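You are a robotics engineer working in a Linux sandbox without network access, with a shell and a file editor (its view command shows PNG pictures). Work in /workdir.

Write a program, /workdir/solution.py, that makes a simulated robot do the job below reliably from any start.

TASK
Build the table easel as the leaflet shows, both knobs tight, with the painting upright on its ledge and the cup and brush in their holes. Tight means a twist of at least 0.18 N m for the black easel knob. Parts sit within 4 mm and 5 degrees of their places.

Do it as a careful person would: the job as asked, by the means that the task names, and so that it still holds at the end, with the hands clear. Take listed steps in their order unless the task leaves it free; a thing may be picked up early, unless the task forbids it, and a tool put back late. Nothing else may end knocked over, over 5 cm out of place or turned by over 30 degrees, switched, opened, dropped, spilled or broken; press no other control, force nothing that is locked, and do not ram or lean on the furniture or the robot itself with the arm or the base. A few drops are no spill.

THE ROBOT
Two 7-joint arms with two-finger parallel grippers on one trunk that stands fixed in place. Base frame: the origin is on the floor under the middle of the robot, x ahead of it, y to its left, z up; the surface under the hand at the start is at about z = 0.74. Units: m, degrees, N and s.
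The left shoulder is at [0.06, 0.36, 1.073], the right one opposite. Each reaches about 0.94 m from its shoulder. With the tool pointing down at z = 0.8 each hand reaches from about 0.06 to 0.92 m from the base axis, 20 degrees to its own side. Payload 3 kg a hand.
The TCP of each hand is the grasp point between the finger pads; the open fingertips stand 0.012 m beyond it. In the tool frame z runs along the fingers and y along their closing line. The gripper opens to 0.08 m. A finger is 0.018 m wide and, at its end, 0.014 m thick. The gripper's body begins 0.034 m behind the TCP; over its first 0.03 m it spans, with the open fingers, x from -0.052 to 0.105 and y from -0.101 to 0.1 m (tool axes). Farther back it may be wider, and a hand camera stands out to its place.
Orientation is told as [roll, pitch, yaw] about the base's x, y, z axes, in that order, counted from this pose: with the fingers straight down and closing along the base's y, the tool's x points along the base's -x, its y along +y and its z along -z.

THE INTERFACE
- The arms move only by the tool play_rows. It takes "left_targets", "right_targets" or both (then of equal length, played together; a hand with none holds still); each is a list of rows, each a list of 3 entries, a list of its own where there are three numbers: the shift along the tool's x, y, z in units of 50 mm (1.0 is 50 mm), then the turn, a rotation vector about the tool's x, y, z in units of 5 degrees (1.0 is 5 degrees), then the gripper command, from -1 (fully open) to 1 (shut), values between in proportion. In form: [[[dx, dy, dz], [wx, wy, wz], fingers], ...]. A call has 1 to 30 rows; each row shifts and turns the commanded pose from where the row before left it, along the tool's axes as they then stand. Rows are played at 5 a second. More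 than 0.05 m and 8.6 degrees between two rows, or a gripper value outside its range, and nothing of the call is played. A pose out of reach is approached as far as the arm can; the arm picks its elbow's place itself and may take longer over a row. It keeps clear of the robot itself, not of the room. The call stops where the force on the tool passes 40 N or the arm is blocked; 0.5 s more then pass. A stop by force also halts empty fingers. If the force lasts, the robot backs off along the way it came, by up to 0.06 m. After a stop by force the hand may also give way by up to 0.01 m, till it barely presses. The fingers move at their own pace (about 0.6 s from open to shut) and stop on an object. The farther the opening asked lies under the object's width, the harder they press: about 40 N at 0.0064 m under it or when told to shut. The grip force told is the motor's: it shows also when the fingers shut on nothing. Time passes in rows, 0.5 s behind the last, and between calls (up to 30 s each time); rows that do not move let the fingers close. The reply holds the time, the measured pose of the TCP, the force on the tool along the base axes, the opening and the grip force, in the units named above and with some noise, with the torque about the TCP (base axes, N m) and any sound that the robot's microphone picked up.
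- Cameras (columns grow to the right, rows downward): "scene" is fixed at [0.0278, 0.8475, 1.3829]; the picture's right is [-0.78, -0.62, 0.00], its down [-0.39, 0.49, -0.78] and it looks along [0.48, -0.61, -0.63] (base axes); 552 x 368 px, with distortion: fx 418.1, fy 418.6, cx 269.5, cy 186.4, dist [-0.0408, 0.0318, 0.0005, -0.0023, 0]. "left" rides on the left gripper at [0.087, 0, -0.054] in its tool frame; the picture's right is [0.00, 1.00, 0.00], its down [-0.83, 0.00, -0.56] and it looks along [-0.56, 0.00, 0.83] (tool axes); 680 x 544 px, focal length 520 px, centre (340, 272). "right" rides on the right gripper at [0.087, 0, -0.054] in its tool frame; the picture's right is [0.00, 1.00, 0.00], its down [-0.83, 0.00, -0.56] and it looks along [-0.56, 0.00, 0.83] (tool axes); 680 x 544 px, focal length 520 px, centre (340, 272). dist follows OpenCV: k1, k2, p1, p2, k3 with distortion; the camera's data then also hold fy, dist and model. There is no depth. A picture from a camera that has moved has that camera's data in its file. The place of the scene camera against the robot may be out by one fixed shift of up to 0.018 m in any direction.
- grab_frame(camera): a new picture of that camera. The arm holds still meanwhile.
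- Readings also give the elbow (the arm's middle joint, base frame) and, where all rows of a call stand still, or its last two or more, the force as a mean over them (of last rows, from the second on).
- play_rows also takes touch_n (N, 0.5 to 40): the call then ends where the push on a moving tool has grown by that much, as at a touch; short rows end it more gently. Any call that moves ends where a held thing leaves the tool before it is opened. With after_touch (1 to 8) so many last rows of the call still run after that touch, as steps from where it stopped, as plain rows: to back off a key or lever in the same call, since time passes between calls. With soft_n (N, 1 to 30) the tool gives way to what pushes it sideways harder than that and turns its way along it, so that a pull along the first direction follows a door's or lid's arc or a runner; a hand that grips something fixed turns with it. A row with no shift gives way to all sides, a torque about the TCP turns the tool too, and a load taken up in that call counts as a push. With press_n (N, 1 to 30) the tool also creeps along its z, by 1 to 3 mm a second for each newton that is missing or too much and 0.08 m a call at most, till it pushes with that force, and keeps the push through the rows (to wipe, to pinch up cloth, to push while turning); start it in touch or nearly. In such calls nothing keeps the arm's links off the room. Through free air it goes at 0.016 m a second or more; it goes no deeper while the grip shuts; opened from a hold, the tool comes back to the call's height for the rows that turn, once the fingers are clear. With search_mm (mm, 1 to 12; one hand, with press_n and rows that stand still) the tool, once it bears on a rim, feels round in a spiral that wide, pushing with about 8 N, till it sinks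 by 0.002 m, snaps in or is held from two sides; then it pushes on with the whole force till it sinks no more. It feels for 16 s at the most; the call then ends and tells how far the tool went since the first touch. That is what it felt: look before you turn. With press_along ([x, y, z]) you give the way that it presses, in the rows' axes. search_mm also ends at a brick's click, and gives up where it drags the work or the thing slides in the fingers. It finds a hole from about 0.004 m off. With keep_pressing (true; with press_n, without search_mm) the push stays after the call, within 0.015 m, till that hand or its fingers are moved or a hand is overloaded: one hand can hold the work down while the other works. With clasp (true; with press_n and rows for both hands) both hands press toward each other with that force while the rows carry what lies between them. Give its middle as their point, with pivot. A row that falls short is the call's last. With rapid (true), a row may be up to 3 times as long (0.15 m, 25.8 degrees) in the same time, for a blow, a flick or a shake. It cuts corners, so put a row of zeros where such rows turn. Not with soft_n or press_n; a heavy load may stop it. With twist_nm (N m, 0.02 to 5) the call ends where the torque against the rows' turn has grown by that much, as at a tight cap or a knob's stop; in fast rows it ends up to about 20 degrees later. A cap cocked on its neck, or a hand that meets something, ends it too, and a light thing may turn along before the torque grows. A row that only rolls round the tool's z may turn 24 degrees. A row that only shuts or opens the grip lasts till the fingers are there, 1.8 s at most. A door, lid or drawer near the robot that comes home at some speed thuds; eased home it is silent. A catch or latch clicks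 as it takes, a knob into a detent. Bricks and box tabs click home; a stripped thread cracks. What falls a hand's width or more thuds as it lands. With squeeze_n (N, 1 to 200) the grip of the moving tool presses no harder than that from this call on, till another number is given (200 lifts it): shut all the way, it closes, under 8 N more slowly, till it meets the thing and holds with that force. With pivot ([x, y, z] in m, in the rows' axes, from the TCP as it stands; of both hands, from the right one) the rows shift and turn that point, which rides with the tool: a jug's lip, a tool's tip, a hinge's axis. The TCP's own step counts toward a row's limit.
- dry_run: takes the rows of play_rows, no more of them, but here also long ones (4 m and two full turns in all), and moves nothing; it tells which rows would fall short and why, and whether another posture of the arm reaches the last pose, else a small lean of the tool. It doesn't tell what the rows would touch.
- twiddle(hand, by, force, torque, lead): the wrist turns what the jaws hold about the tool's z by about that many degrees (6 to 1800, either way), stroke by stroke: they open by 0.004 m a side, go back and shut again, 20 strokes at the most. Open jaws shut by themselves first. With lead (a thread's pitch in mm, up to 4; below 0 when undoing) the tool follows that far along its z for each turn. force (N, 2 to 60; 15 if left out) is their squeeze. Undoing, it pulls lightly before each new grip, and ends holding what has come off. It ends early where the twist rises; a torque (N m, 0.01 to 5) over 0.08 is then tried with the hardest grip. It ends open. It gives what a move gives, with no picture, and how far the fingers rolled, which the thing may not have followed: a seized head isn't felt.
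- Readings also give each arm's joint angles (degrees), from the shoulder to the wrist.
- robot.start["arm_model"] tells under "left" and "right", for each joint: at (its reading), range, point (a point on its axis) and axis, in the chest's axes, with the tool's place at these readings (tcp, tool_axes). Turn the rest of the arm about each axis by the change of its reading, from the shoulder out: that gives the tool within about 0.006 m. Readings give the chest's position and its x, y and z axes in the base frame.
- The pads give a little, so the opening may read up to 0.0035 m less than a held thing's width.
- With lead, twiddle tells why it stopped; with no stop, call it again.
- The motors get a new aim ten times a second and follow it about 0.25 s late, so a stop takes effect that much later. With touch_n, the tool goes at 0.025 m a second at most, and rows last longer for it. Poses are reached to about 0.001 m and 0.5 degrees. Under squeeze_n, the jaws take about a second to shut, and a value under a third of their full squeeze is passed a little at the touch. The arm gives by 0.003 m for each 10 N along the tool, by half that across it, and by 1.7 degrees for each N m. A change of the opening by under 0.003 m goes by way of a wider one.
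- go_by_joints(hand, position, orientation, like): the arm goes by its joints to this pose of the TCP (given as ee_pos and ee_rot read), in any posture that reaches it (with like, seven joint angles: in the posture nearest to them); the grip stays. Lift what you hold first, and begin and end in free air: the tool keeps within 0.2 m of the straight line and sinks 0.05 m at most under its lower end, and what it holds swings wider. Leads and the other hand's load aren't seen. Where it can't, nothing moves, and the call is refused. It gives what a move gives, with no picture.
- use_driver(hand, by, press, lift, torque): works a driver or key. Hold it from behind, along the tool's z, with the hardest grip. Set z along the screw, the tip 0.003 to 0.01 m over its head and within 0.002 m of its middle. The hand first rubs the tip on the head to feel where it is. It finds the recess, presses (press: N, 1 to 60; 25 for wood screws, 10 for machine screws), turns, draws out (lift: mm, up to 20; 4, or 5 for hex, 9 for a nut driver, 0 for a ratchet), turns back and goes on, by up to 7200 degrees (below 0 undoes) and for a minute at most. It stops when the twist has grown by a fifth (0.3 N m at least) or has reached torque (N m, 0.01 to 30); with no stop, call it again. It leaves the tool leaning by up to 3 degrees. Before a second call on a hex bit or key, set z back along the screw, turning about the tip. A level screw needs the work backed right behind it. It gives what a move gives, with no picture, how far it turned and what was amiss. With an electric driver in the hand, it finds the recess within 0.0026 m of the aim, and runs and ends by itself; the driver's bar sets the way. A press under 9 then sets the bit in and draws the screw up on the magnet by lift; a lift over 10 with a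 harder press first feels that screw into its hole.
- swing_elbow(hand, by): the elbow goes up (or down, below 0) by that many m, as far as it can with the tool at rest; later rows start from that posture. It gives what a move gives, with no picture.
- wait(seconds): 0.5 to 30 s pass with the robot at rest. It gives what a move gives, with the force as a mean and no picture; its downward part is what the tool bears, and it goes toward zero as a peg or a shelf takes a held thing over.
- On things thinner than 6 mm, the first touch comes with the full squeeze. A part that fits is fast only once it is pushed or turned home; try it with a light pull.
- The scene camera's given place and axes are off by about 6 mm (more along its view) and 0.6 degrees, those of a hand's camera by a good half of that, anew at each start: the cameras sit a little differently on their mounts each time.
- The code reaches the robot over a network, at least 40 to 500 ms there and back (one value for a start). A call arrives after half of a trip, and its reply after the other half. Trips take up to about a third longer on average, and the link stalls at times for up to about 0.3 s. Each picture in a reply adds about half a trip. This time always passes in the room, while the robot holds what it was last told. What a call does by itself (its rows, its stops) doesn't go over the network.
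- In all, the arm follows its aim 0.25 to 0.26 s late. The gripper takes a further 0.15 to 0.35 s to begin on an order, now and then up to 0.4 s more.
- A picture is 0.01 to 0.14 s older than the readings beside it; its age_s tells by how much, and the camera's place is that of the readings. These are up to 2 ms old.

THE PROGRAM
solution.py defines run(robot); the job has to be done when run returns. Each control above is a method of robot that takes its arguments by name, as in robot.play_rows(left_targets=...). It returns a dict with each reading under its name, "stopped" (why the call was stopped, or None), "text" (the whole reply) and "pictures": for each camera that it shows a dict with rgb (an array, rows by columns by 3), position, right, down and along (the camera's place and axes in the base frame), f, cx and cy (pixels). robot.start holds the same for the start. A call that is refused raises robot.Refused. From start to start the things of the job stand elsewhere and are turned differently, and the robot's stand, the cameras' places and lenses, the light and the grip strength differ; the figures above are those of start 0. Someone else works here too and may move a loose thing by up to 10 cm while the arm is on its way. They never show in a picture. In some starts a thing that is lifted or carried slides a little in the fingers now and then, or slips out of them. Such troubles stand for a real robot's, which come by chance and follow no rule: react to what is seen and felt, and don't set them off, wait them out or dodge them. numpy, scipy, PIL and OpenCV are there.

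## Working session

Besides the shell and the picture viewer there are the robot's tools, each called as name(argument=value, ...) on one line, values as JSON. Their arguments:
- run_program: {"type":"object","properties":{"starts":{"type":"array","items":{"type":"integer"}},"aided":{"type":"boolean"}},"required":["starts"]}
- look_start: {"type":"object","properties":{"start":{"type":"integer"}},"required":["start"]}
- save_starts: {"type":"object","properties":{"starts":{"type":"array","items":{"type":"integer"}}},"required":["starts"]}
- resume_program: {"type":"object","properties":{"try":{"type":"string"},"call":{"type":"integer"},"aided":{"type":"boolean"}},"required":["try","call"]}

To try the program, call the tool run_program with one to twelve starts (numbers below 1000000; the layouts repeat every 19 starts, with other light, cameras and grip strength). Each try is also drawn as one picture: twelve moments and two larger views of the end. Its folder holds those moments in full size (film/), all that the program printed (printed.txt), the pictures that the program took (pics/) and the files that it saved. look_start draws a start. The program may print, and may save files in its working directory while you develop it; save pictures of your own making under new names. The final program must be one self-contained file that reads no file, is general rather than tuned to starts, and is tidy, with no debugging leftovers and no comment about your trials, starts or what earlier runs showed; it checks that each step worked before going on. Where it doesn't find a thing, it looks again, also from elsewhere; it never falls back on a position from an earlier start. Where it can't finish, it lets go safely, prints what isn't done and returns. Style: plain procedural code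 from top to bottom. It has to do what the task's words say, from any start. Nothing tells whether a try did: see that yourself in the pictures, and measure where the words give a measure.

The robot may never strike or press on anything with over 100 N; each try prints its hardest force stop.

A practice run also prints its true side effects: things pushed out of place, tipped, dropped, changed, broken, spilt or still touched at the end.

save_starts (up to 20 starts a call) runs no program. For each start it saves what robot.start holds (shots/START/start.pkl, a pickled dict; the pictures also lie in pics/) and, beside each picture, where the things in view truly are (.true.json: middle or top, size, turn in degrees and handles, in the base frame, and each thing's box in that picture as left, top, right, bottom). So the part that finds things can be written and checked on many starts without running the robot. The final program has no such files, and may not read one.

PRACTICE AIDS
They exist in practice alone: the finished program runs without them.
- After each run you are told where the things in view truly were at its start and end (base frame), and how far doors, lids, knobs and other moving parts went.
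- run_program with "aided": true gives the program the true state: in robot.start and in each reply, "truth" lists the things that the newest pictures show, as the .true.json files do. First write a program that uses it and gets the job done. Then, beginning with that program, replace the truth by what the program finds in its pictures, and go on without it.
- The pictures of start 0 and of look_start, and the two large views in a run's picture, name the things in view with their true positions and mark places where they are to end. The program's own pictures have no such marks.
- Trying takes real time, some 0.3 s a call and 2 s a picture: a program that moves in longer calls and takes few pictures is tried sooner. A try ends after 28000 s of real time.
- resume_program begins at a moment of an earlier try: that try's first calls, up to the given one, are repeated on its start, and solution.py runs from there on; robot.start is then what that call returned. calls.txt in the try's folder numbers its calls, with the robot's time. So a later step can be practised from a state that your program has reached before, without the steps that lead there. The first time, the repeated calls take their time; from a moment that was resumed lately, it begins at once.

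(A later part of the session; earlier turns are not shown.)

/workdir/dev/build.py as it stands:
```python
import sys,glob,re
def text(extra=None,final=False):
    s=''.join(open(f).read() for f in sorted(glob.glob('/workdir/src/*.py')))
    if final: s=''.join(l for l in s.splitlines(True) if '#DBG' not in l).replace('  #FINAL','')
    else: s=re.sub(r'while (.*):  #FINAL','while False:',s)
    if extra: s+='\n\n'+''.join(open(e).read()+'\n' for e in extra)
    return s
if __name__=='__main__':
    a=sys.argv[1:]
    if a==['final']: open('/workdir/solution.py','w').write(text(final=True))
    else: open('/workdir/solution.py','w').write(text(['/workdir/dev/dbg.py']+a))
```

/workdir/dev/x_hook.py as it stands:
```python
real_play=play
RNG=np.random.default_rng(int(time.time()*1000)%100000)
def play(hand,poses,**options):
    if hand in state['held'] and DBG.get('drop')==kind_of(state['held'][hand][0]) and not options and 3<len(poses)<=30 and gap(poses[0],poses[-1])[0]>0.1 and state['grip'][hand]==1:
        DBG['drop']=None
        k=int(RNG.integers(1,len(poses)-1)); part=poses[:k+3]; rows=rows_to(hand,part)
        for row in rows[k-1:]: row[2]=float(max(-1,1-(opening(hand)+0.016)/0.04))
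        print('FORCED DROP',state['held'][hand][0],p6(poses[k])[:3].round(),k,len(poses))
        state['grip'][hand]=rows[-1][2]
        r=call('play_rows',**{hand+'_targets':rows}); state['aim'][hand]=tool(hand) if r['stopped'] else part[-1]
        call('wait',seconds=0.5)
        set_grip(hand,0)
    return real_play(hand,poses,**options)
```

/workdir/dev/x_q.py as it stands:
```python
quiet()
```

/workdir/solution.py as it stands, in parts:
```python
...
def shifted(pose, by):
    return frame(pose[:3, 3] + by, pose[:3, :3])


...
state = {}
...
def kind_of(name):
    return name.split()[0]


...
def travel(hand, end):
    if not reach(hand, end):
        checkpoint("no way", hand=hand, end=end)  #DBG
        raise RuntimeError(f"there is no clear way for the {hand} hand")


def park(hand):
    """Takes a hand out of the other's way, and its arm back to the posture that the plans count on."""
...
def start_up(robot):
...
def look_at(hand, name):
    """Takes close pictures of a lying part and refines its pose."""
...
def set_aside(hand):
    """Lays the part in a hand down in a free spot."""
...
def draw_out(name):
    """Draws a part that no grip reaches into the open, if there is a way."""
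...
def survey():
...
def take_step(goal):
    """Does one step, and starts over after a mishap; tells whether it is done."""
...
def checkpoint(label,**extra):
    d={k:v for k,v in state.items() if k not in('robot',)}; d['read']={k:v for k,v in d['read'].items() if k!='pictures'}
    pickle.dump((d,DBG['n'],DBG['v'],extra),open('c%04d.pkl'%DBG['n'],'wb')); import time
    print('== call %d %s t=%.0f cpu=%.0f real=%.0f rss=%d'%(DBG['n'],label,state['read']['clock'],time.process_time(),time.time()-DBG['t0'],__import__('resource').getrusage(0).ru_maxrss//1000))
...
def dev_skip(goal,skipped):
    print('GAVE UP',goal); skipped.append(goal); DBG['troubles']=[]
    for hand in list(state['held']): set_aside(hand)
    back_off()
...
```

```bash
cd /workdir; cat src/40_motion.py src/50_find.py
```

```text
# ---------------------------------------------------------------- moving

def call(name, **arguments):
    """Gives the robot an order, and notices when a held part has left the fingers."""
    reply = getattr(state["robot"], name)(**arguments)
    state["read"].update(reply)
    note_call(name, arguments, reply)  #DBG
    for hand, (part, _) in list(state["held"].items()):
        gone = hand + "_targets" in arguments and "left the tool" in (reply["stopped"] or "")
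        if state["grip"][hand] == 1 and (gone or opening(hand) < 0.6 * state["bite"][hand]):
            state["aim"].update({moved: tool(moved) for moved in HANDS if reply.get("stopped") and moved + "_targets" in arguments})
            if state["placing"]:
                state["poses"][state["placing"]] = load_pose(hand)
            else:
                state["poses"][part] = shifted(load_pose(hand), -Z)
                state["missing"].add(part)
            del state["held"][hand]
            raise RuntimeError(f"the {kind_of(part)} slipped out of the fingers")
    return reply


def tool(hand):
    return tool_pose(state["read"], hand)


def load_pose(hand):
    return tool(hand) @ state["held"][hand][1]


def opening(hand):
    return state["read"][hand + "_grip_width"]


def joints(hand):
    return np.array(state["read"][hand + "_joint angles"], float)


def posed(position, spin=0.0, lean=(0, 0, 0)):
    """A tool pose: fingers down, spun about the vertical, then leaned by a rotation vector (degrees)."""
    return frame(position, turn(lean, 1) @ turn(Z, spin) @ DOWN)


def spin_and_lean(pose):
    lean = align(-Z, pose[:3, 2])
    return yaw_of(lean.T @ -pose[:3, 0]), np.degrees(Rotation.from_matrix(lean).as_rotvec())


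def line(hand, start, end, step=0.048, angle=8.2):
    """Poses from start (left out) to end; the tool spins the way round that the wrist allows."""
    (spin0, lean0), (spin1, lean1) = spin_and_lean(start), spin_and_lean(end)
    spin = wrist_roll(hand, end)[0] - wrist_roll(hand, start)[0]
    spin = wrap(spin1 - spin0) if abs(spin) > 340 else spin
    shift = end[:3, 3] - start[:3, 3]
    at = lambda t: posed(start[:3, 3] + t * shift, spin0 + t * spin, lean0 + t * (lean1 - lean0))
    rate = max(100 * gap(at(t), at(t + 0.01))[1] for t in (0, 0.5, 0.99))
    count = int(np.ceil(max(np.linalg.norm(shift) / step, rate / angle, 1e-6)))
    return [at(t) for t in np.arange(1, count + 1) / count]


def rows_to(hand, poses):
    rows = []
    for before, after in zip([state["aim"][hand]] + poses, poses):
        step = inverse(before) @ after
        rows.append([(step[:3, 3] / 0.05).tolist(), (np.degrees(turn_between(np.eye(4), step)) / 5).tolist(), state["grip"][hand]])
    return rows


def play(hand, poses, **options):
    """Plays a list of poses; returns why the arm stopped early, or None."""
    for first in range(0, len(poses), 30):
        part = poses[first:first + 30]
        reply = call("play_rows", **{hand + "_targets": rows_to(hand, part)}, **options)
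        if reply["stopped"]:
            state["aim"][hand] = aim_after_stop(hand, [state["aim"][hand]] + part, reply["stopped"])
            return reply["stopped"]
        if "out of reach" in reply["text"] and (gap(tool(hand), part[-1])[0] > 0.005 or gap(tool(hand), part[-1])[1] > 2):
            state["aim"][hand] = tool(hand)
            raise RuntimeError(f"the {hand} arm fell short")
        state["aim"][hand] = part[-1]
    return None


def aim_after_stop(hand, poses, reason):
    if "on the row's line" not in reason:
        return tool(hand)
    nearest = min(poses, key=lambda pose: gap(pose, tool(hand))[0])
    way = unit(poses[-1][:3, 3] - poses[0][:3, 3])
    return shifted(nearest, way * (way @ (tool(hand)[:3, 3] - nearest[:3, 3])))


def move(hand, end, step=0.048, angle=8.2, **options):
    return play(hand, line(hand, state["aim"][hand], end, step, angle), **options)


def routes(hand, end):
    """Clear ways to a pose, each a list of poses: up, across and down, with a step aside at either end if need be.
    A load is carried as low as may be."""
    start = state["aim"][hand]
    lowest, pinch = max(start[2, 3], end[2, 3]), min(0, room_along(hand, [start])[0] - MM)
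    asides = [0.09 * turn(Z, angle)[0] + 0.01 * Z for angle in (90, -90, 0, 180, 45, -45, 135, -135)]
    rises, narrow = [0, 0.03, 0.07, 0.12, 0.18, 0.25, 0.33, *-np.arange(0.06, abs(start - end)[2, 3], 0.06)], []
    for first, last in [(0, 0)] + [pair for aside in asides for pair in ((aside, 0), (0, aside))]:
        feet, best = [shifted(start, first), shifted(end, last)], (0, None)
        for rise in sorted(rises) if hand in state["held"] else rises:
            corners = [start, feet[0], *[shifted(foot, Z * max(0, lowest + rise - foot[2, 3])) for foot in feet], feet[1], end]
            legs = [(a, b) for a, b in zip(corners, corners[1:]) if max(gap(a, b)) > 1e-5] or [(start, end)]
            poses = np.array([pose for a, b in legs for pose in line(hand, a, b, 0.02, 8)])
            from_ends = np.min([np.linalg.norm(poses[:, :3, 3] - pose[:3, 3], axis=1) for pose in (start, end)], axis=0)
            room = room_along(hand, poses) - pinch * (from_ends < 0.05)
            room = (room + np.where(room > 0, 0.01 * np.clip(1 - from_ends / 0.15, 0, 1), 0)).min()
            if room > best[0]:
                best = room, [pose for a, b in legs for pose in line(hand, a, b)]
            if room > 0.01:
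                yield best[1]
                break
        else:
            if best[0] > 0:
                narrow.append(best)
    yield from (way for _, way in sorted(narrow, key=lambda option: -option[0]))


def in_reach(hand, poses):
    some = poses[::-len(poses) // 30][::-1]
    reply = state["robot"].dry_run(**{hand + "_targets": rows_to(hand, some)})
    note_dry(hand, reply)  #DBG
    return "fall short" not in reply["text"]


def raise_elbow(hand):
    """The elbow sags as the hand goes about; where the forearm has room, this takes it back up."""
    angles = np.array([joints(hand), postures(hand, tool(hand)[None])[0][0]])
    sag = np.diff(arm_chain(hand, angles)[0][:, 3, 2])[0]
    if sag > 0.008 and link_room(hand, angles, bodies_of(parts_now()) + arm_bodies(other(hand)), 0.05)[0].min() > 0.03:
        call("swing_elbow", hand=hand, by=float(sag))
        print("    swing %.0f -> %.0f" % (sag / MM, (arm_chain(hand, np.array([angles[1], joints(hand)]))[0][:, 3, 2] @ (1, -1)) / MM), p6(inverse(state["aim"][hand]) @ tool(hand)))  #DBG


def go(hand, end, tries=3):
    """Goes to a pose by a clear way that the arm can follow; tells whether there was one."""
    distance, angle = gap(tool(hand), state["aim"][hand])
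    if distance > 5 * MM or angle > 2:
        print("    RESYNC", hand, distance, angle)  #DBG
        state["aim"][hand] = tool(hand)
    raise_elbow(hand)
    for way in itertools.islice(routes(hand, end), tries):
        if in_reach(hand, way):
            if play(hand, way) or np.linalg.norm(state["read"][hand + "_wrist_force"]) > 12:
                raise RuntimeError(f"the {hand} hand was stopped on its way")
            return True
    return False


def reach(hand, end):
    """Goes to a pose, if need be by way of the hand's parking place and with the other hand out of the way; tells whether it could."""
    if go(hand, end, 8):
        return True
    checkpoint("detour", hand=hand, end=end)  #DBG
    if other(hand) not in state["held"]:
        park(other(hand))
    if go(hand, end, 4):
        return True
    park(hand)
    return go(hand, end, 17)


def travel(hand, end):
    if not reach(hand, end):
        checkpoint("no way", hand=hand, end=end)  #DBG
        raise RuntimeError(f"there is no clear way for the {hand} hand")


def park(hand):
    """Takes a hand out of the other's way, and its arm back to the posture that the plans count on."""
    spot = parked(hand)
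    if gap(spot, state["aim"][hand])[0] > 0.01 and not go(hand, spot, 17):
        checkpoint("no way", hand=hand, end=spot)  #DBG
        raise RuntimeError(f"there is no clear way back for the {hand} hand")
    if np.abs(joints(hand) - state["home"][hand]).max() > 15:
        call("go_by_joints", hand=hand, position=spot[:3, 3].tolist(), orientation=[0.0, 0.0, 0.0], like=state["home"][hand].tolist())
        state["aim"][hand] = spot


def settle(hand, goal, within, points=np.zeros((1, 3))):
    """Brings some points that ride with the tool to where a goal pose has them; a single move misses by a millimetre or two."""
    for _ in range(5):
        now, aim = tool(hand), state["aim"][hand]
        misses, twist = apply(goal, points) - apply(now, points), turn_between(now, goal)
        miss, askew = misses.mean(0), np.linalg.norm(twist) > np.radians(0.8)
        if np.linalg.norm(misses, axis=1).max() < within and not askew:
            return
        gain = 1.0 if np.linalg.norm(miss) > 3 * MM or np.linalg.norm(twist) > np.radians(1.5) else 0.6
        twist *= askew or np.linalg.norm(misses - miss, axis=1).max() > 0.7 * within
        pivot = frame(apply(aim, points).mean(0))
        move(hand, pivot @ small_move(gain * np.r_[miss, twist]) @ inverse(pivot) @ aim, 0.006, 2)


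def feel(hand, by, force, step=0.7 * MM):
    """Moves slowly until the push has grown by force; tells whether it has."""
    return nudge(hand, by, step, touch_n=force) is not None


def press(hand, poses, way, force, **options):
    """Plays poses while the tool keeps pushing along a way."""
    along = state["aim"][hand][:3, :3].T @ way
    call("play_rows", **{hand + "_targets": rows_to(hand, poses)}, press_n=force, press_along=along.tolist(), **options)
    state["aim"][hand] = tool(hand)


def nudge(hand, by, step=0.02, **options):
    return move(hand, shifted(state["aim"][hand], by), step, **options)


def spun(hand, degrees):
    """The hand's aim, turned about the vertical through its load."""
    about = frame(load_pose(hand)[:3, 3])
    return about @ frame(rotation=turn(Z, degrees)) @ inverse(about) @ state["aim"][hand]


def set_grip(hand, width, then=()):
    state["grip"][hand] = float(np.clip(1 - width / 0.04, -1, 1))
    return play(hand, [state["aim"][hand], *then])


def look(hand):
    picture = call("grab_frame", camera=hand)["pictures"][hand]
    view = blank_view(hand, given_pose(picture) @ inverse(state["bracket"][hand]), opening(hand), arm_bodies(other(hand)))
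    view["rgb"] = np.asarray(picture["rgb"], np.uint8)
    view["light"] = light_of(view["rgb"])
    keep_view(view)  #DBG
    return view


def eye_pose(hand, target, distance, heading, tilt, roll=0.0):
    """The tool pose whose camera looks at a point, tilted from straight down toward a heading and rolled about its view."""
    bracket = state["bracket"][hand]
    rotation = turn(Z, heading) @ turn(Y, np.degrees(np.arccos(bracket[2, 2])) - tilt) @ DOWN @ turn(bracket[:3, 2], roll)
    return frame(target - rotation @ (bracket[:3, 3] + distance * bracket[:3, 2]), rotation)


def start_up(robot):
    state.update(robot=robot, read=dict(robot.start), mount={hand: np.eye(4) for hand in HANDS}, grip={hand: -1.0 for hand in HANDS})
    state.update(poses={}, held={}, bite={}, missing=set(), tried={}, tight=set(), placing=None)
    state.update(margin=4 * MM, table=0.74, lens=robot.start["pictures"])
    state["aim"] = {hand: tool(hand) for hand in HANDS}
    state["bracket"] = {hand: inverse(tool(hand)) @ given_pose(robot.start["pictures"][hand]) for hand in HANDS}

    chest = frame(robot.start["chest position"], np.array(robot.start["chest axes"]).T)
    state["arm"] = {}
    for hand in HANDS:
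        model = robot.start["arm_model"][hand]
        axes = Rotation.from_matrix(np.array(model["tool_axes"]).T).as_matrix()
        state["arm"][hand] = {"at": np.array(model["at"]), "range": np.array(model["range"]), "point": apply(chest, model["point"]),
                              "axis": unit(np.array(model["axis"]) @ chest[:3, :3].T), "tool": chest @ frame(model["tcp"], axes)}
    state["home"] = {hand: postures(hand, parked(hand)[None])[0][0] for hand in HANDS}


# ---------------------------------------------------------------- finding things

def rest(colours, rotation=None, level=0.5, turns=2, body=None, loose=(0.5, 0.5), support=6, tries=1):
    """How a kind of thing lies about: its colours, its attitude, the share of its height at which it is matched,
    how many ways round its outline looks the same, how many of its pieces count, and how far it may be tipped."""
    return {"colours": colours.split(), "rotation": np.eye(3) if rotation is None else rotation, "level": level,
            "turns": turns, "body": body, "loose": loose, "support": support * MM, "tries": tries}


RESTS = {
    "base": [rest("pale", level=0.9, support=0, loose=(0.05, 0.05))],
    "small_tray": [rest("grey black red", level=0.3, support=0, turns=4, body=1, loose=(0.1, 0.1))],
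    "long_tray": [rest("grey black dark pale", level=0.3, support=0, turns=4, body=1, loose=(0.1, 0.1))],
    "leaflet": [rest("white pale dark black grey", level=0, support=0, body=1, tries=10)],
    "ledge": [rest("dark", level=0.4, support=9, loose=(4, 2))],
    "rail": [rest("dark", level=0.8, support=8, turns=1, loose=(12, 2))],
    "upright": [rest("pale", turn(Y, -90), level=0.9, support=12, body=4)],
    "slat": [rest("pale", level=0.7, turns=1)],
    "painting": [rest("paint white", tries=3)],
    "brace": [rest("dark", body=1)],
    "peg": [rest("red", turn(Y, 90), body=1)],
    "brush": [rest("purple", level=0.4, turns=0, loose=(1, 1))],
    "cup": [rest("teal", level=0.7, support=4, turns=0, loose=(3, 3))],
    "knob": [rest(colour, level=0.7, support=4, turns=0, loose=(10, 10), tries=8) for colour in ("dim", "black")],
}

# The attitudes in which a part can come to rest after a fall, or be stood for a new grip.
FALLEN = {
    "upright": [np.eye(3)] + [turn(Y, -90) @ turn(Z, angle) for angle in (0, 90, 180, 270)],
    "brace": [turn(Y, 90), turn(Y, -90)],
    "peg": [turn(Y, 90), np.eye(3)],
    "ledge": [turn(X, angle) for angle in (0, -90, 90, 180)],
    "slat": [turn(X, 90)],
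    "rail": [np.eye(3), turn(X, 90), turn(Y, 90)],
    "knob": [turn(X, angle) for angle in (0, 90, 180)],
    "painting": [turn(X, 90), turn(X, -90)],
    "brush": [turn(Y, 90)],
    "cup": [turn(X, angle) for angle in (0, 90, 180)],
}


def to_cells(points):
    return (points[..., :2] - MAP_CORNER)[..., ::-1] / CELL


def outline_mask(points, size, offset=(0, 0)):
    mask = np.zeros(size, np.uint8)
    cv2.fillConvexPoly(mask, cv2.convexHull(np.round(16 * (points + offset)).astype(np.int32)), 1, shift=4)
    return mask


def table_top(views):
    """Which cells of the map are table."""
    green = (colour_map(views, ["table"], state["table"]) > 0.9).astype(np.uint8)
    green = cv2.morphologyEx(green, cv2.MORPH_OPEN, np.ones((7, 7), np.uint8))
    patches = cv2.findContours(green, cv2.RETR_EXTERNAL, cv2.CHAIN_APPROX_SIMPLE)[0]
    patches = [patch for patch in patches if cv2.contourArea(patch) > 1500]
    return outline_mask(cv2.boxPoints(cv2.minAreaRect(np.vstack(patches))), green.shape)


def guesses(kind, lying, views, allowed):
    """The best matches of a thing's outline with the map of its colours, as (score, pose)."""
    corners = SHAPES[kind]["corners"] @ lying["rotation"].T
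    body = np.vstack([piece["corners"] for piece in SHAPES[kind]["solids"][:lying["body"]]]) @ lying["rotation"].T
    middle = (body.min(0) + body.max(0)) / 2 * (1, 1, 0) + corners[:, 2].min() * Z
    floor = state["table"] + lying["support"]
    plan = colour_map(views, lying["colours"], floor + lying["level"] * np.ptp(corners[:, 2]))
    rows, columns = np.nonzero(allowed)
    radius = int(np.linalg.norm((body - middle)[:, :2], axis=1).max() / CELL) + 7
    yaws = [0] if lying["turns"] == 0 else np.arange(0, 180, np.clip(200 / radius, 3, 12))
    top, left = max(0, rows.min() - 10), max(0, columns.min() - 10)
    plan = (plan * allowed)[top:rows.max() + 10, left:columns.max() + 10]
    best, best_yaw = np.full_like(plan, -1), np.zeros_like(plan)
    for yaw in yaws:
        inside = outline_mask(((body - middle) @ turn(Z, yaw).T)[:, 1::-1] / CELL, (2 * radius + 1,) * 2, (radius, radius))
        around = cv2.dilate(inside, cv2.getStructuringElement(cv2.MORPH_ELLIPSE, (11, 11))) - cv2.dilate(inside, np.ones((3, 3), np.uint8))
        score = cv2.filter2D(plan, -1, (inside / inside.sum() - 0.8 * around / around.sum()).astype(np.float32), borderType=cv2.BORDER_CONSTANT)
        best_yaw[score > best] = yaw
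        best = np.maximum(best, score)
    found = []
    for _ in range(lying["tries"]):
        row, column = np.unravel_index(best.argmax(), best.shape)
        pose = frame((*MAP_CORNER + CELL * np.array([row + top, column + left]), floor), turn(Z, float(best_yaw[row, column])))
        for quarter in range(max(1, lying["turns"])):
            found.append((best[row, column], pose @ frame(rotation=turn(Z, 360 * quarter / max(1, lying["turns"]))) @ frame(-middle, lying["rotation"])))
        cv2.circle(best, (int(column), int(row)), max(12, radius // 6), -1, -1)
    return found


def pivot_of(kind, pose):
    """The middle of a thing, with the axes turned about the vertical as the thing is."""
    flat = [axis for axis in pose[:3, :3].T if abs(axis[2]) < 0.75]
    extent = np.ptp(SHAPES[kind]["corners"] @ pose[:3, :3].T @ np.array(flat).T, axis=0)
    return frame(apply(pose, SHAPES[kind]["middle"]), turn(Z, yaw_of(flat[extent.argmax()])))


def refined(kind, pose, views, spread, others, play=False):
    move, quality = fit([(kind, pose)], views, pivot_of(kind, pose), spread, others, play=play)
    return move @ pose, quality


def free_cells(without, supports):
    """The table's cells that no known thing covers, other than these kinds of supports."""
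    allowed = state["top"].copy()
    for kind, pose in parts_now(without):
        if not kind.endswith(supports):
            allowed[outline_mask(to_cells(apply(pose, SHAPES[kind]["corners"])), allowed.shape) > 0] = 0
    return allowed


def flower_share(pose, views):
    """How much more paint the views show on the painting's front than on its back."""
    points = apply(pose, np.array([(x, 0, z) for x in np.linspace(-45, 45, 7) for z in np.linspace(30, 140, 7)]) * MM)
    balance = 0.0
    for view in views:
        pixels, local = project(view, points)
        pixels = pixels[in_picture(view, pixels, local)].astype(int)
        facing = unit(points.mean(0) - camera_of(view)[:3, 3]) @ pose[:3, 1]
        balance += facing * colour_shares(view)["paint"][pixels[:, 1], pixels[:, 0]].sum(dtype=float)
    return balance


def search(name, views, within=None, fallen=False):
    """Looks for a thing on the table, or within an outline; returns its pose and how well it matches.
    A match counts for less where the thing was already sought in vain."""
    kind = kind_of(name)
    without = [name, *state["missing"]] + [part for part in state["poses"] if name == "base" and part in PLACES]
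    others = [part for part in parts_now(without) if "tray" not in part[0]]
    allowed = free_cells(without, ("tray",) * (RESTS[kind][0]["support"] > 0) + ("base",) * fallen)
    if within is not None:
        allowed &= outline_mask(to_cells(within), allowed.shape)
    lyings = RESTS[kind] + [{**lying, "rotation": rotation, "support": support, "loose": (8, 8), "turns": 2, "tries": 2}
                            for lying in RESTS[kind] for rotation in FALLEN.get(kind, []) * fallen for support in (4 * MM, 18 * MM)]
    results = [(0.0, None)]
    holder = [(0.5, state["poses"]["small_tray"] @ PAINTING_HOLDER @ frame(rotation=turn(Z, angle))) for angle in (0, 180) if kind == "painting"]
    for lying in lyings if allowed.any() else []:
        spread = spread_of([3, 3, 4 if lying["support"] else 0.5], [*lying["loose"], 2.5])
        for score, pose in guesses(kind, lying, views, allowed) + holder * (lying is lyings[0]):
            if score > 0.1 and (kind != "painting" or flower_share(pose, views) >= 0):
                pose, quality = refined(kind, pose, views, spread, others)
                tried = [np.linalg.norm(apply(pose, SHAPES[kind]["middle"]) - spot) < 0.015 for spot in state["tried"].get(name, [])]
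                results.append((quality * score ** 0.5 * 0.8 ** sum(tried), pose))
                print("   ", name, round(float(score), 2), round(quality, 2), p6(pose)) if DBG.get("verbose") else 0  #DBG
    value, pose = max(results, key=lambda result: result[0])
    return pose, value
```

```bash
cd /workdir; cat src/70_see.py; cat src/20_kit.py
```

```text
# ---------------------------------------------------------------- measuring close up

SURVEY = {"left": [(0.42, 0.20), (0.70, 0.22), (0.68, 0.55), (0.42, 0.58)], "right": [(0.42, -0.05), (0.70, -0.05), (0.70, -0.36), (0.42, -0.38)]}
FIXTURES = ["base", "small_tray", "long_tray", "leaflet"]
FOUND = {kind: 0.3 if kind == "leaflet" else 0.4 for kind in RESTS}


def easel_names():
    return [name for name in state["poses"] if name == "base" or name in PLACES]


def parts_named(names):
    return [(kind_of(name), state["poses"][name]) for name in names]


def shown(parts, views, others):
    """How many edge points of some parts the views show."""
    return sum(len(visible_edges(view, parts, others)[0]) for view in views)


def information(view, parts, others, pivot):
    """How sharply a view would tell the six small moves of some parts about a pivot."""
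    points, tangents = visible_edges(view, parts, others)
    _, _, gain, weight = edge_courses(view, points, tangents)
    rates = twist_rates(points, gain, pivot)
    return rates.T @ (rates * weight[:, None]) * min(1.0, 100 / max(weight.sum(), 1)) ** 0.5 / 4


def viewpoints(hand, target, ranges, tilts):
    """Clear tool poses from which a hand's camera looks at a point, as (cost, pose), one for each place of the camera."""
    places = list(itertools.product(ranges, range(0, 360, 24), tilts))
    poses = np.array([eye_pose(hand, target, *place, roll) for place in places for roll in (0, 50, -50, 110, -110, 180)])
    fixed, skin = bodies_of(parts_now()), np.vstack([PALM_SKIN[::4], finger_points(opening(hand))[::5]])
    room = np.min([distances(fixed, carried(poses, skin), 0.04).min(1) - 0.01, arm_room(hand, poses, fixed, spine_now(other(hand)), 0.03),
                   distances(arm_bodies(other(hand)), carried(poses, skin), 0.08, False).min(1) - 0.05], axis=0)
    cost = np.where(room > 0.012, tilt_cost(poses) + 30 * (0.03 - room), np.inf).reshape(len(places), -1)
    return [(row.min(), poses[6 * k + row.argmin()]) for k, row in enumerate(cost) if np.isfinite(row.min())]


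def watchful_look(hand):
    """Takes a picture, and makes sure that the easel, if it is in view, has not been moved."""
    view, easel, rest = look(hand), parts_named(easel_names()), parts_now(easel_names())
    if shown(easel, [view], rest) > 150:
        quality = fit(easel, [view], state["poses"]["base"], spread_of(3, 0.7), rest)[1]
        print("    watch %.2f" % quality, view["id"]) if quality < 0.5 else 0  #DBG
        expect("base", quality > 0.42)
    return view


def survey_point(hand, spots, told_by, known, rates, enough, most):
    """Takes pictures from the most telling of the spots, until the doubt about what rates measure is small enough."""
    mate = arm_bodies(other(hand))
    spots = [(cost, spot, told_by(blank_view(hand, spot, opening(hand), mate))) for cost, spot in spots]
    doubt = lambda told: np.sqrt(np.einsum("ij,jk,ik->i", rates, np.linalg.inv(told), rates).max())
    views, fewest = [], max(0, len(spots) - 12)
    while len(spots) > fewest and len(views) < most and (not views or doubt(known) > enough):
        effort = [1 + 0.12 * cost + 0.4 * gap(spot, tool(hand))[0] + gap(spot, tool(hand))[1] / 800 for cost, spot, _ in spots]
        volume = [np.linalg.det(known + told) ** -0.1 * doubt(known + told) ** 0.5 for _, _, told in spots]
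        _, spot, told = spots.pop(np.argmin(np.multiply(effort, volume)))
        if go(hand, spot):
            views.append(watchful_look(hand))
            known = known + told
            print("    view", views[-1]["id"], len(spots), "doubt %.2f" % (doubt(known) / MM))  #DBG
    return views


def corner_rates(corners, pivot, way):
    """How points move across a way with the six small moves about a pivot; along the way counts for less."""
    return np.vstack([twist_rates(corners, np.tile(axis * (1 - 0.6 * abs(axis @ way)), (len(corners), 1)), pivot) for axis in align(Z, -way).T])


def look_at(hand, name):
    """Takes close pictures of a lying part and refines its pose."""
    kind, pose = kind_of(name), state["poses"][name]
    pivot, others, spread = pivot_of(kind, pose), parts_now([name]), spread_of([3, 3, 2], 3)
    size = np.ptp(SHAPES[kind]["corners"], axis=0).max()
    spots = viewpoints(hand, pivot[:3, 3], (0.2 + 0.4 * size, 0.38), (20, 40))
    views = survey_point(hand, spots, lambda view: information(view, [(kind, pose)], others, pivot), np.diag(spread ** -2),
                         corner_rates(apply(pose, SHAPES[kind]["corners"]), pivot, -Z), 0.0, 2)
    if not views:
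        return
    state["poses"][name], quality = refined(kind, pose, views, spread, others, True)
    print("    look_at", name, "%.2f" % quality, p6(inverse(pivot) @ state["poses"][name] @ inverse(pose) @ pivot))  #DBG
    note_fit(views)  #DBG
    expect(name, quality > 0.55)


def expect(name, seen):
    if not seen:
        state["missing"].add(name)
        raise RuntimeError(f"the {kind_of(name)} is not where it was")


def overview():
    """Pictures of the whole table from above."""
    views = []
    for hand, side in zip(HANDS, (1, -1)):
        park(other(hand))
        for x, y in SURVEY[hand]:
            if go(hand, eye_pose(hand, np.array([x, y, state["table"]]), 0.58, yaw_of((x - 0.06, y - side * 0.36)) - side * 160, 0)):
                views.append(look(hand))
    return views


def views_round(point):
    """Pictures of a spot on the table from three sides."""
    hand = "left" if point[1] > 0.1 else "right"
    hand = other(hand) if hand in state["held"] else hand
    park(other(hand))
    spots, views = viewpoints(hand, np.array([*point[:2], state["table"]]), (0.45,), (22,)), []
    while spots and len(views) < 3:
        eyes = [(spot @ state["bracket"][hand])[:3, 3] for _, spot in spots]
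        apart = [min([0.25] + [np.linalg.norm(eye - view["given"][:3, 3]) for view in views]) for eye in eyes]
        _, spot = spots.pop(np.argmax(np.array(apart) - [0.03 * cost for cost, _ in spots]))
        if go(hand, spot):
            views.append(look(hand))
    return views


def find(name):
    """Looks for a thing that has fallen or been moved: round its last place, then all over the table."""
    kind, last, found = kind_of(name), state["poses"][name], [(None, 0.0)]
    for wide in (False, True):
        views = overview() if wide else views_round(apply(last, SHAPES[kind]["middle"]))
        found += [search(name, views, fallen=True)] if views else []
        pose, value = max(found, key=lambda result: result[1])
        print("    find", name, "%.2f" % found[-1][1], None if found[-1][0] is None else p6(found[-1][0]), tz(kind), [view["id"] for view in views])  #DBG
        if value > FOUND[kind] + 0.2 * (not wide and kind != "base"):
            for part in easel_names() if name == "base" else [name]:
                state["poses"][part] = pose @ inverse(last) @ state["poses"][part]
            state["missing"].remove(name)
            state["tried"].setdefault(name, []).append(apply(pose, SHAPES[kind]["middle"]))
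            note_fit(views)  #DBG
            return
    if name in FIXTURES and name != "leaflet":
        raise RuntimeError(f"the {kind} is not to be found")


def lead_points(goal):
    """The corners of a part that go in first, in its own frame."""
    corners = SHAPES[kind_of(goal)]["corners"]
    ahead = corners @ PLACES[goal]["pose"][:3, :3].T @ PLACES[goal]["way"]
    return corners[ahead > ahead.max() - 3 * MM]


def easel_views(hand, name, goal, pose, enough):
    """The pictures that best show a part against the easel."""
    part, easel, rest = [(kind_of(name), pose)], parts_named(set(easel_names()) - {name}), parts_now(easel_names() + [name])
    lead, way = apply(pose, lead_points(goal)), state["poses"]["base"][:3, :3] @ PLACES[goal]["way"]
    pivot = frame(lead.mean(0))

    def told_by(view):
        of_part = information(view, part, easel + rest, pivot)
        of_easel = information(view, easel, part + rest, pivot) + np.diag(spread_of(1.5, 0.4) ** -2)
        return of_part - of_part @ np.linalg.solve(of_part + of_easel, of_part)

    spots = viewpoints(hand, pivot[:3, 3], (0.24, 0.32, 0.43), (30, 48, 62, 74))
    return survey_point(hand, spots, told_by, np.diag(spread_of(3, 2) ** -2), corner_rates(lead, pivot, way), enough, 3)


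def anchor(views, point, name=None):
    """Follows the easel if it has been shifted, then sets each view's camera right by it, round a point of interest."""
    names = [known for known in easel_names() if known != name]
    rest, middle = parts_now(names), frame(apply(state["poses"]["base"], SHAPES["base"]["middle"]))
    views = [view for view in views if shown(parts_named(names), [view], rest) > 60]
    if not views:
        return
    move, quality = fit(parts_named(names), views, middle, spread_of([3, 3, 0.01], [0.01, 0.01, 1.5]), rest, play=True)
    print("    easel %.2f" % quality) if quality < 0.55 else 0  #DBG
    expect("base", quality > 0.4)
    state["poses"].update({known: move @ state["poses"][known] for known in names})
    for view in views:
        slip, share = fit(parts_named(names), [view], frame(point), spread_of(1.5, 0.4), rest)
        view["given"] = inverse(slip) @ view["given"]
        print("    anchor", view["id"], "%.2f %.2f" % (quality, share), p6(inverse(middle) @ move @ middle)[[0, 1, 5]], p6(inverse(frame(point)) @ slip @ frame(point)))  #DBG


def look_over_easel():
    middle = apply(state["poses"]["base"], SHAPES["base"]["middle"])
    anchor(views_round(middle), middle)


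def refit(name, views, spread):
    """Refines the pose of a part of the easel; tells how well it matched."""
    pose = state["poses"][name]
    move, quality = fit([(kind_of(name), pose)], views, pose, spread, parts_now([name]), play=True)
    state["poses"][name] = move @ pose
    print("    refit", name, "%.2f" % quality, p6(inverse(state["poses"]["base"] @ PLACES[name]["pose"]) @ move @ pose))  #DBG
    return quality


def fit_load(hand, views):
    """Refines how the part sits in a hand; only if it does not match near there may it have slid or tipped far."""
    name, pose = state["held"][hand][0], load_pose(hand)
    kind, others, best = kind_of(name), parts_now([name]), -1.0
    firm = {"painting": 0.2, "upright": 1, "ledge": 1, "rail": 1, "brush": 1}.get(kind, 0.4)
    observed = shown([(kind, pose)], [view for view in views if view["hand"] != hand], others) > 40
    slides = [(0, 0, 1.5 if observed else 0.5)] + list(itertools.product((0, 7, -7, 14, -14, 22, -22), (0, 8 * MM), [4]))
    for tip, sink, doubt in slides:
        slide = shifted(tool(hand) @ frame(rotation=turn(Y, tip)), -sink * Z) @ inverse(tool(hand))
        spread = spread_of([doubt, min(doubt, 1.3), doubt], [min(doubt, firm), doubt, min(doubt, firm)])
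        move, quality = fit([(kind, slide @ pose)], views, tool(hand), spread, others, play=True)
        if quality > best + 0.1:
            best, state["held"][hand] = quality, (name, inverse(tool(hand)) @ move @ slide @ pose)
        print("    slide", tip, sink, "%.2f" % quality) if best <= 0.75 or doubt > 2 else 0  #DBG
        if best > 0.75 or shown([(kind, pose)], views, others) < 60:
            break
    print("    load", name, "%.2f" % best, p6(inverse(tool(hand)) @ load_pose(hand) @ inverse(pose) @ tool(hand)), *[shown([(kind, pose)], [view], others) for view in views])  #DBG


def measure_load(hand, goal):
    """Measures with both hands' cameras how the part sits in a hand and how its guides stand."""
    name, pose = state["held"][hand][0], load_pose(hand)
    true_load(hand, goal)  #DBG
    views = easel_views(other(hand), name, goal, pose, 0.3 * MM) + [look(hand)]
    anchor(views, apply(pose, lead_points(goal)).mean(0), name)
    for guide in PLACES[goal]["on"]:
        refit(guide, views, spread_of([0.4, 0.4, 0.01], [0.6, 0.6, 1.5]))
    fit_load(hand, views)
    true_load(hand, goal)  #DBG
    note_fit(views)  #DBG


def measure_knob(hand, goal):
    """Finds the stud from two sides, and the knob above it, with the camera of the hand that holds the knob.
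    The knob is midway between the fingers, which sets the camera right."""
    name, guide, side = state["held"][hand][0], PLACES[goal]["on"][0], 1 if hand == "left" else -1
    views = [look(hand)]
    travel(hand, min(spun(hand, 80), spun(hand, -80), key=lambda pose: abs(side * (wrist_roll(hand, pose)[1] - EASY_POSTURE[6]) - 50)))
    views.append(look(hand))
    fits = [fit([("knob", load_pose(hand))], views[1:], tool(hand), spread, parts_now([name]))
            for spread in (spread_of([1.5, 1, 1], 0.3), spread_of([5, 1, 4], [0.3, 8, 0.3]))]
    held = inverse(tool(hand)) @ fits[int(fits[1][1] > fits[0][1] + 0.1)][0] @ load_pose(hand)
    print("    load", name, "%.2f %.2f" % (fits[0][1], fits[1][1]), p6(held @ inverse(state["held"][hand][1])))  #DBG
    aside = Y * apply(held, SHAPES["knob"]["middle"])[1]
    state["held"][hand] = name, shifted(held, -aside)
    for view in views:
        view["given"] = shifted(view["given"], -view["tool"][:3, :3] @ aside)
    pose = state["poses"][guide]
    move, quality = fit([("stud", pose)], views, pose, spread_of([0.01, 0.01, 1], [0.7, 0.7, 0.01]), parts_now([guide]))
    if quality < 0.3:
        anchor(views, load_pose(hand)[:3, 3], name)
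        raise RuntimeError("the stud is not where it was")
    state["poses"][guide] = move @ pose
    print("    stud", "%.2f" % quality, p6(inverse(state["poses"]["base"] @ PLACES[guide]["pose"]) @ move @ pose))  #DBG
    true_load(hand, goal)  #DBG
    note_fit(views)  #DBG

# ---------------------------------------------------------------- the kit
# Axes of every part as it sits in the easel: x to the right, y to the back, z up.

def tray(width, depth, holders):
    """An open tray; holders are (x, y, width, depth, height)."""
    x, y = width / 2, depth / 2
    rims = [box(-x, x, -y, 4 - y, 0, 10), box(-x, x, y - 4, y, 0, 10), box(-x, 4 - x, -y, y, 0, 10), box(x - 4, x, -y, y, 0, 10)]
    blocks = [box(u - w / 2, u + w / 2, v - d / 2, v + d / 2, 6, 6 + h) for u, v, w, d, h in holders]
    return shape([box(-x, x, -y, y, 0, 6)] + rims + blocks, spacing=5)


SHAPES = {
    "small_tray": tray(290, 330, [(x, y, 16, 16, 12) for x in (-85, -5) for y in (-5, 40, 85)] + [(x, 135, 14, 14, 20) for x in (-77, -13)]
                       + [(x, 20, 19, 38, 11) for x in (70, 115)] + [(100, 125, 17, 17, 20)] + [(x, -61, 14, 19, 3) for x in (-96, 6)]),
    "long_tray": tray(290, 280, [(0, y, 240, 8, 6) for y in (-55, 55)]),
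    "leaflet": shape([box(-218, 218, 0, 30, -1, 0, sharp=False), prism([(0, 0), (200, 0), (165, 300)], 0, -218, 218)], spacing=8),
    "base": shape([box(-118, 118, -88, 88, 0, 26)],
                  lines=[edge for x in (-85, 85) for edge in rectangle(x, 22, 26, 20.8, 24.8) + rectangle(x, 57, 26, 11, 31)],
                  rings=[((-95, -62, 26), Z, 4.35), ((80, -58, 26), Z, 20.8)], spacing=4),
    "upright": shape([box(-10, 4, -12, 12, 0, 198), box(4, 10, -12, 12, 0, 73), box(4, 10, -12, -3.65, 73, 198),
                      box(4, 10, 3.65, 12, 73, 198), cylinder(2.6, 198, 217, -2)],
                     rings=[((x, 0, 56), X, 3.4) for x in (-10, 10)], rods=[(199, 215, 2.6, 2.6, -2)], spacing=2.5),
    "brace": shape([prism([(0, 0), (45, 0), (45, 8), (11, 33), (0, 33)], 0, -5, 5), box(-5, 5, 7.5, 37.5, -14, 0)], spacing=1.5),
    "peg": shape([cylinder(7, -22, 0), cylinder(3, 0, 20)], rings=[((0, 0, -22), Z, 6.5), ((0, 0, 0), Z, 6.8), ((0, 0, 20), Z, 2.2)],
                 rods=[(-20, -1, 7, 7, 0), (1, 18.5, 3, 3, 0)]),
    "ledge": shape([box(-112, 112, -46, -13, 0, 13), box(-74, 74, -13, 13, 0, 13), box(-112, -96, -13, 13, 0, 13),
                    box(96, 112, -13, 13, 0, 13), box(-112, 112, 13, 21, 0, 34), box(-112, 112, -46, -40, 13, 21)], spacing=3),
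    "slat": shape([box(-80, 80, -3, 3, 0, 39)], spacing=2.5),
    "rail": shape([box(-104, 104, -14, 14, 0, 12)], rings=[((x, 0, z), Z, 4) for x in (-87, 87) for z in (0, 12)], spacing=2.5),
    "stud": shape([cylinder(2.6, 198, 217, -2)], rings=[((-2, 0, 217), Z, 2)], rods=[(199, 216, 2.6, 2.6, -2)] * 2),
    "knob": shape([cylinder(13.5, 3.3, 14), cylinder(8.5, 0, 3.3)], rods=[(4, 12.5, 13.7, 13.7, 0), (0.3, 3, 8.5, 8.5, 0)],
                  rings=[((0, 0, z), Z, r) for z, r in ((14, 12.9), (14, 3), (3.3, 13.4), (0, 8.5), (0, 3))]),
    "painting": shape([box(-52.5, 52.5, -2, 2, 0, 150)], spacing=2.5),
    "cup": shape([cylinder(20, 0, 34)], rings=[((0, 0, 0), Z, 20), ((0, 0, 34), Z, 20), ((0, 0, 34), Z, 17)], rods=[(1, 33, 20, 20, 0)]),
    "brush": shape([cylinder(4, 0, 154)], rods=[(0, 130, 4, 4, 0)]),
}


PAINTING_HOLDER = frame_mm(-45, 135, 6)
HOLES = [(-85, 22, 17), (85, 22, 17), (-85, 57, 17), (85, 57, 17), (-95, -62, 6), (80, -58, 23)]
MORTISE = 20
FOOT = 26 - MORTISE
PEG_LEVEL = FOOT + 56
SHELF = PEG_LEVEL + 7 + 13
TOP = FOOT + 198
ENDS = np.array([(-87, 0, 0), (87, 0, 0)]) * MM


def place(pose, entry, on=(), way=-Z, drop=0, hover=None, tips=0):
    """A part's place on the base: its pose, how far before that it enters, the uprights that guide it, which way
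    it goes in, how far it may slide by itself, where it waits first, and how far it tips forward when let go."""
    return {"pose": pose, "entry": entry * MM, "on": ["upright " + side for side in on], "way": way, "drop": drop * MM,
            "hover": (-12 * way if hover is None else np.array(hover)) * MM, "tips": frame(rotation=turn(X, tips))}


# The leaflet's steps, in their order.
PLACES = {
    "upright left": place(frame_mm(-85, 22, FOOT), MORTISE),
    "upright right": place(frame_mm(85, 22, FOOT, turn(Z, 180)), MORTISE),
    "brace left": place(frame_mm(-85, 34.5, 26), 14, hover=(0, 5, 10)),
    "brace right": place(frame_mm(85, 34.5, 26), 14, hover=(0, 5, 10)),
    "peg left": place(frame_mm(-95, 22, PEG_LEVEL, turn(Y, 90)), 20, ["left"], X),
    "peg right": place(frame_mm(95, 22, PEG_LEVEL, turn(Y, -90)), 20, ["right"], -X),
    "ledge placed": place(frame_mm(0, 22, SHELF - 13), TOP - SHELF + 13, HANDS, drop=42, hover=(0, 0, 31), tips=3),
    "slat low": place(frame_mm(0, 22, SHELF), TOP - SHELF, HANDS, drop=42),
    "slat middle": place(frame_mm(0, 22, SHELF + 39), TOP - SHELF - 39, HANDS, drop=54),
    "slat high": place(frame_mm(0, 22, SHELF + 78), TOP - SHELF - 78, HANDS, drop=12),
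    "rail placed": place(frame_mm(0, 22, TOP), 19, HANDS),
    "knob left": place(frame_mm(-87, 22, TOP + 12), 7, ["left"], hover=(0, 0, 18)),
    "knob right": place(frame_mm(87, 22, TOP + 12), 7, ["right"], hover=(0, 0, 18)),
    "painting placed": place(frame_mm(0, -14, SHELF - 2, turn(X, -4)), 11, way=unit(np.array([0, -2, -3])), hover=(0, 0, 12), tips=-5),
    "brush placed": place(frame_mm(-95, -62, 6), 20),
    "cup placed": place(frame_mm(80, -58, 16), 10),
}
```

```bash
cd /workdir; cat > dev/x_d.py <<'EOF'
DROPPED=set()
class Done(Exception): pass
def drill_fit(hand,goal,station):
    if goal not in DROPPED:
        DROPPED.add(goal); DBG['drop']=kind_of(goal); DBG['drag']=RNG.random()<0.5; DBG['only']=state['held'][hand][0]
        travel(hand,shifted(station[1],0.05*Z)); park(hand)
    print('RECOVERED',goal); DBG['drop']=None; DBG['only']=None; DBG['drag']=False; set_aside(hand); park(hand); raise Done()

fit_part=fit_knob=drill_fit
real_take=take
def take(names,planner):
    if DBG.get('only') and planner is not plan_aside:
        names=[DBG['only']]
        if names[0] in state['missing']: raise RuntimeError('none is to be found')
    if DBG.get('drag'):
        DBG['drag']=False; look_at('left' if state['poses'][names[0]][1,3]>0.1 else 'right',names[0]); draw_out(names[0]); raise RuntimeError('forced drag')
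    return real_take(names,planner)
def run(robot):
    start_up(robot); survey(); checkpoint('survey')
    for goal in ['slat high','brace left','knob left','peg left','brush placed','cup placed']:
        try:
            DBG['only']=None; DBG['drag']=False
            if not take_step(goal): dev_skip(goal,[])
        except Done: pass
        except RuntimeError as e: print('Stopped',e); return
EOF
python3 dev/build.py dev/x_hook.py dev/x_d.py dev/x_q.py; python3 -m py_compile solution.py && echo ok; df -h /workdir | tail -1; du -sh runs
```

```text
ok
/dev/vda        252G   18G   64G  22% /
16G	runs
```

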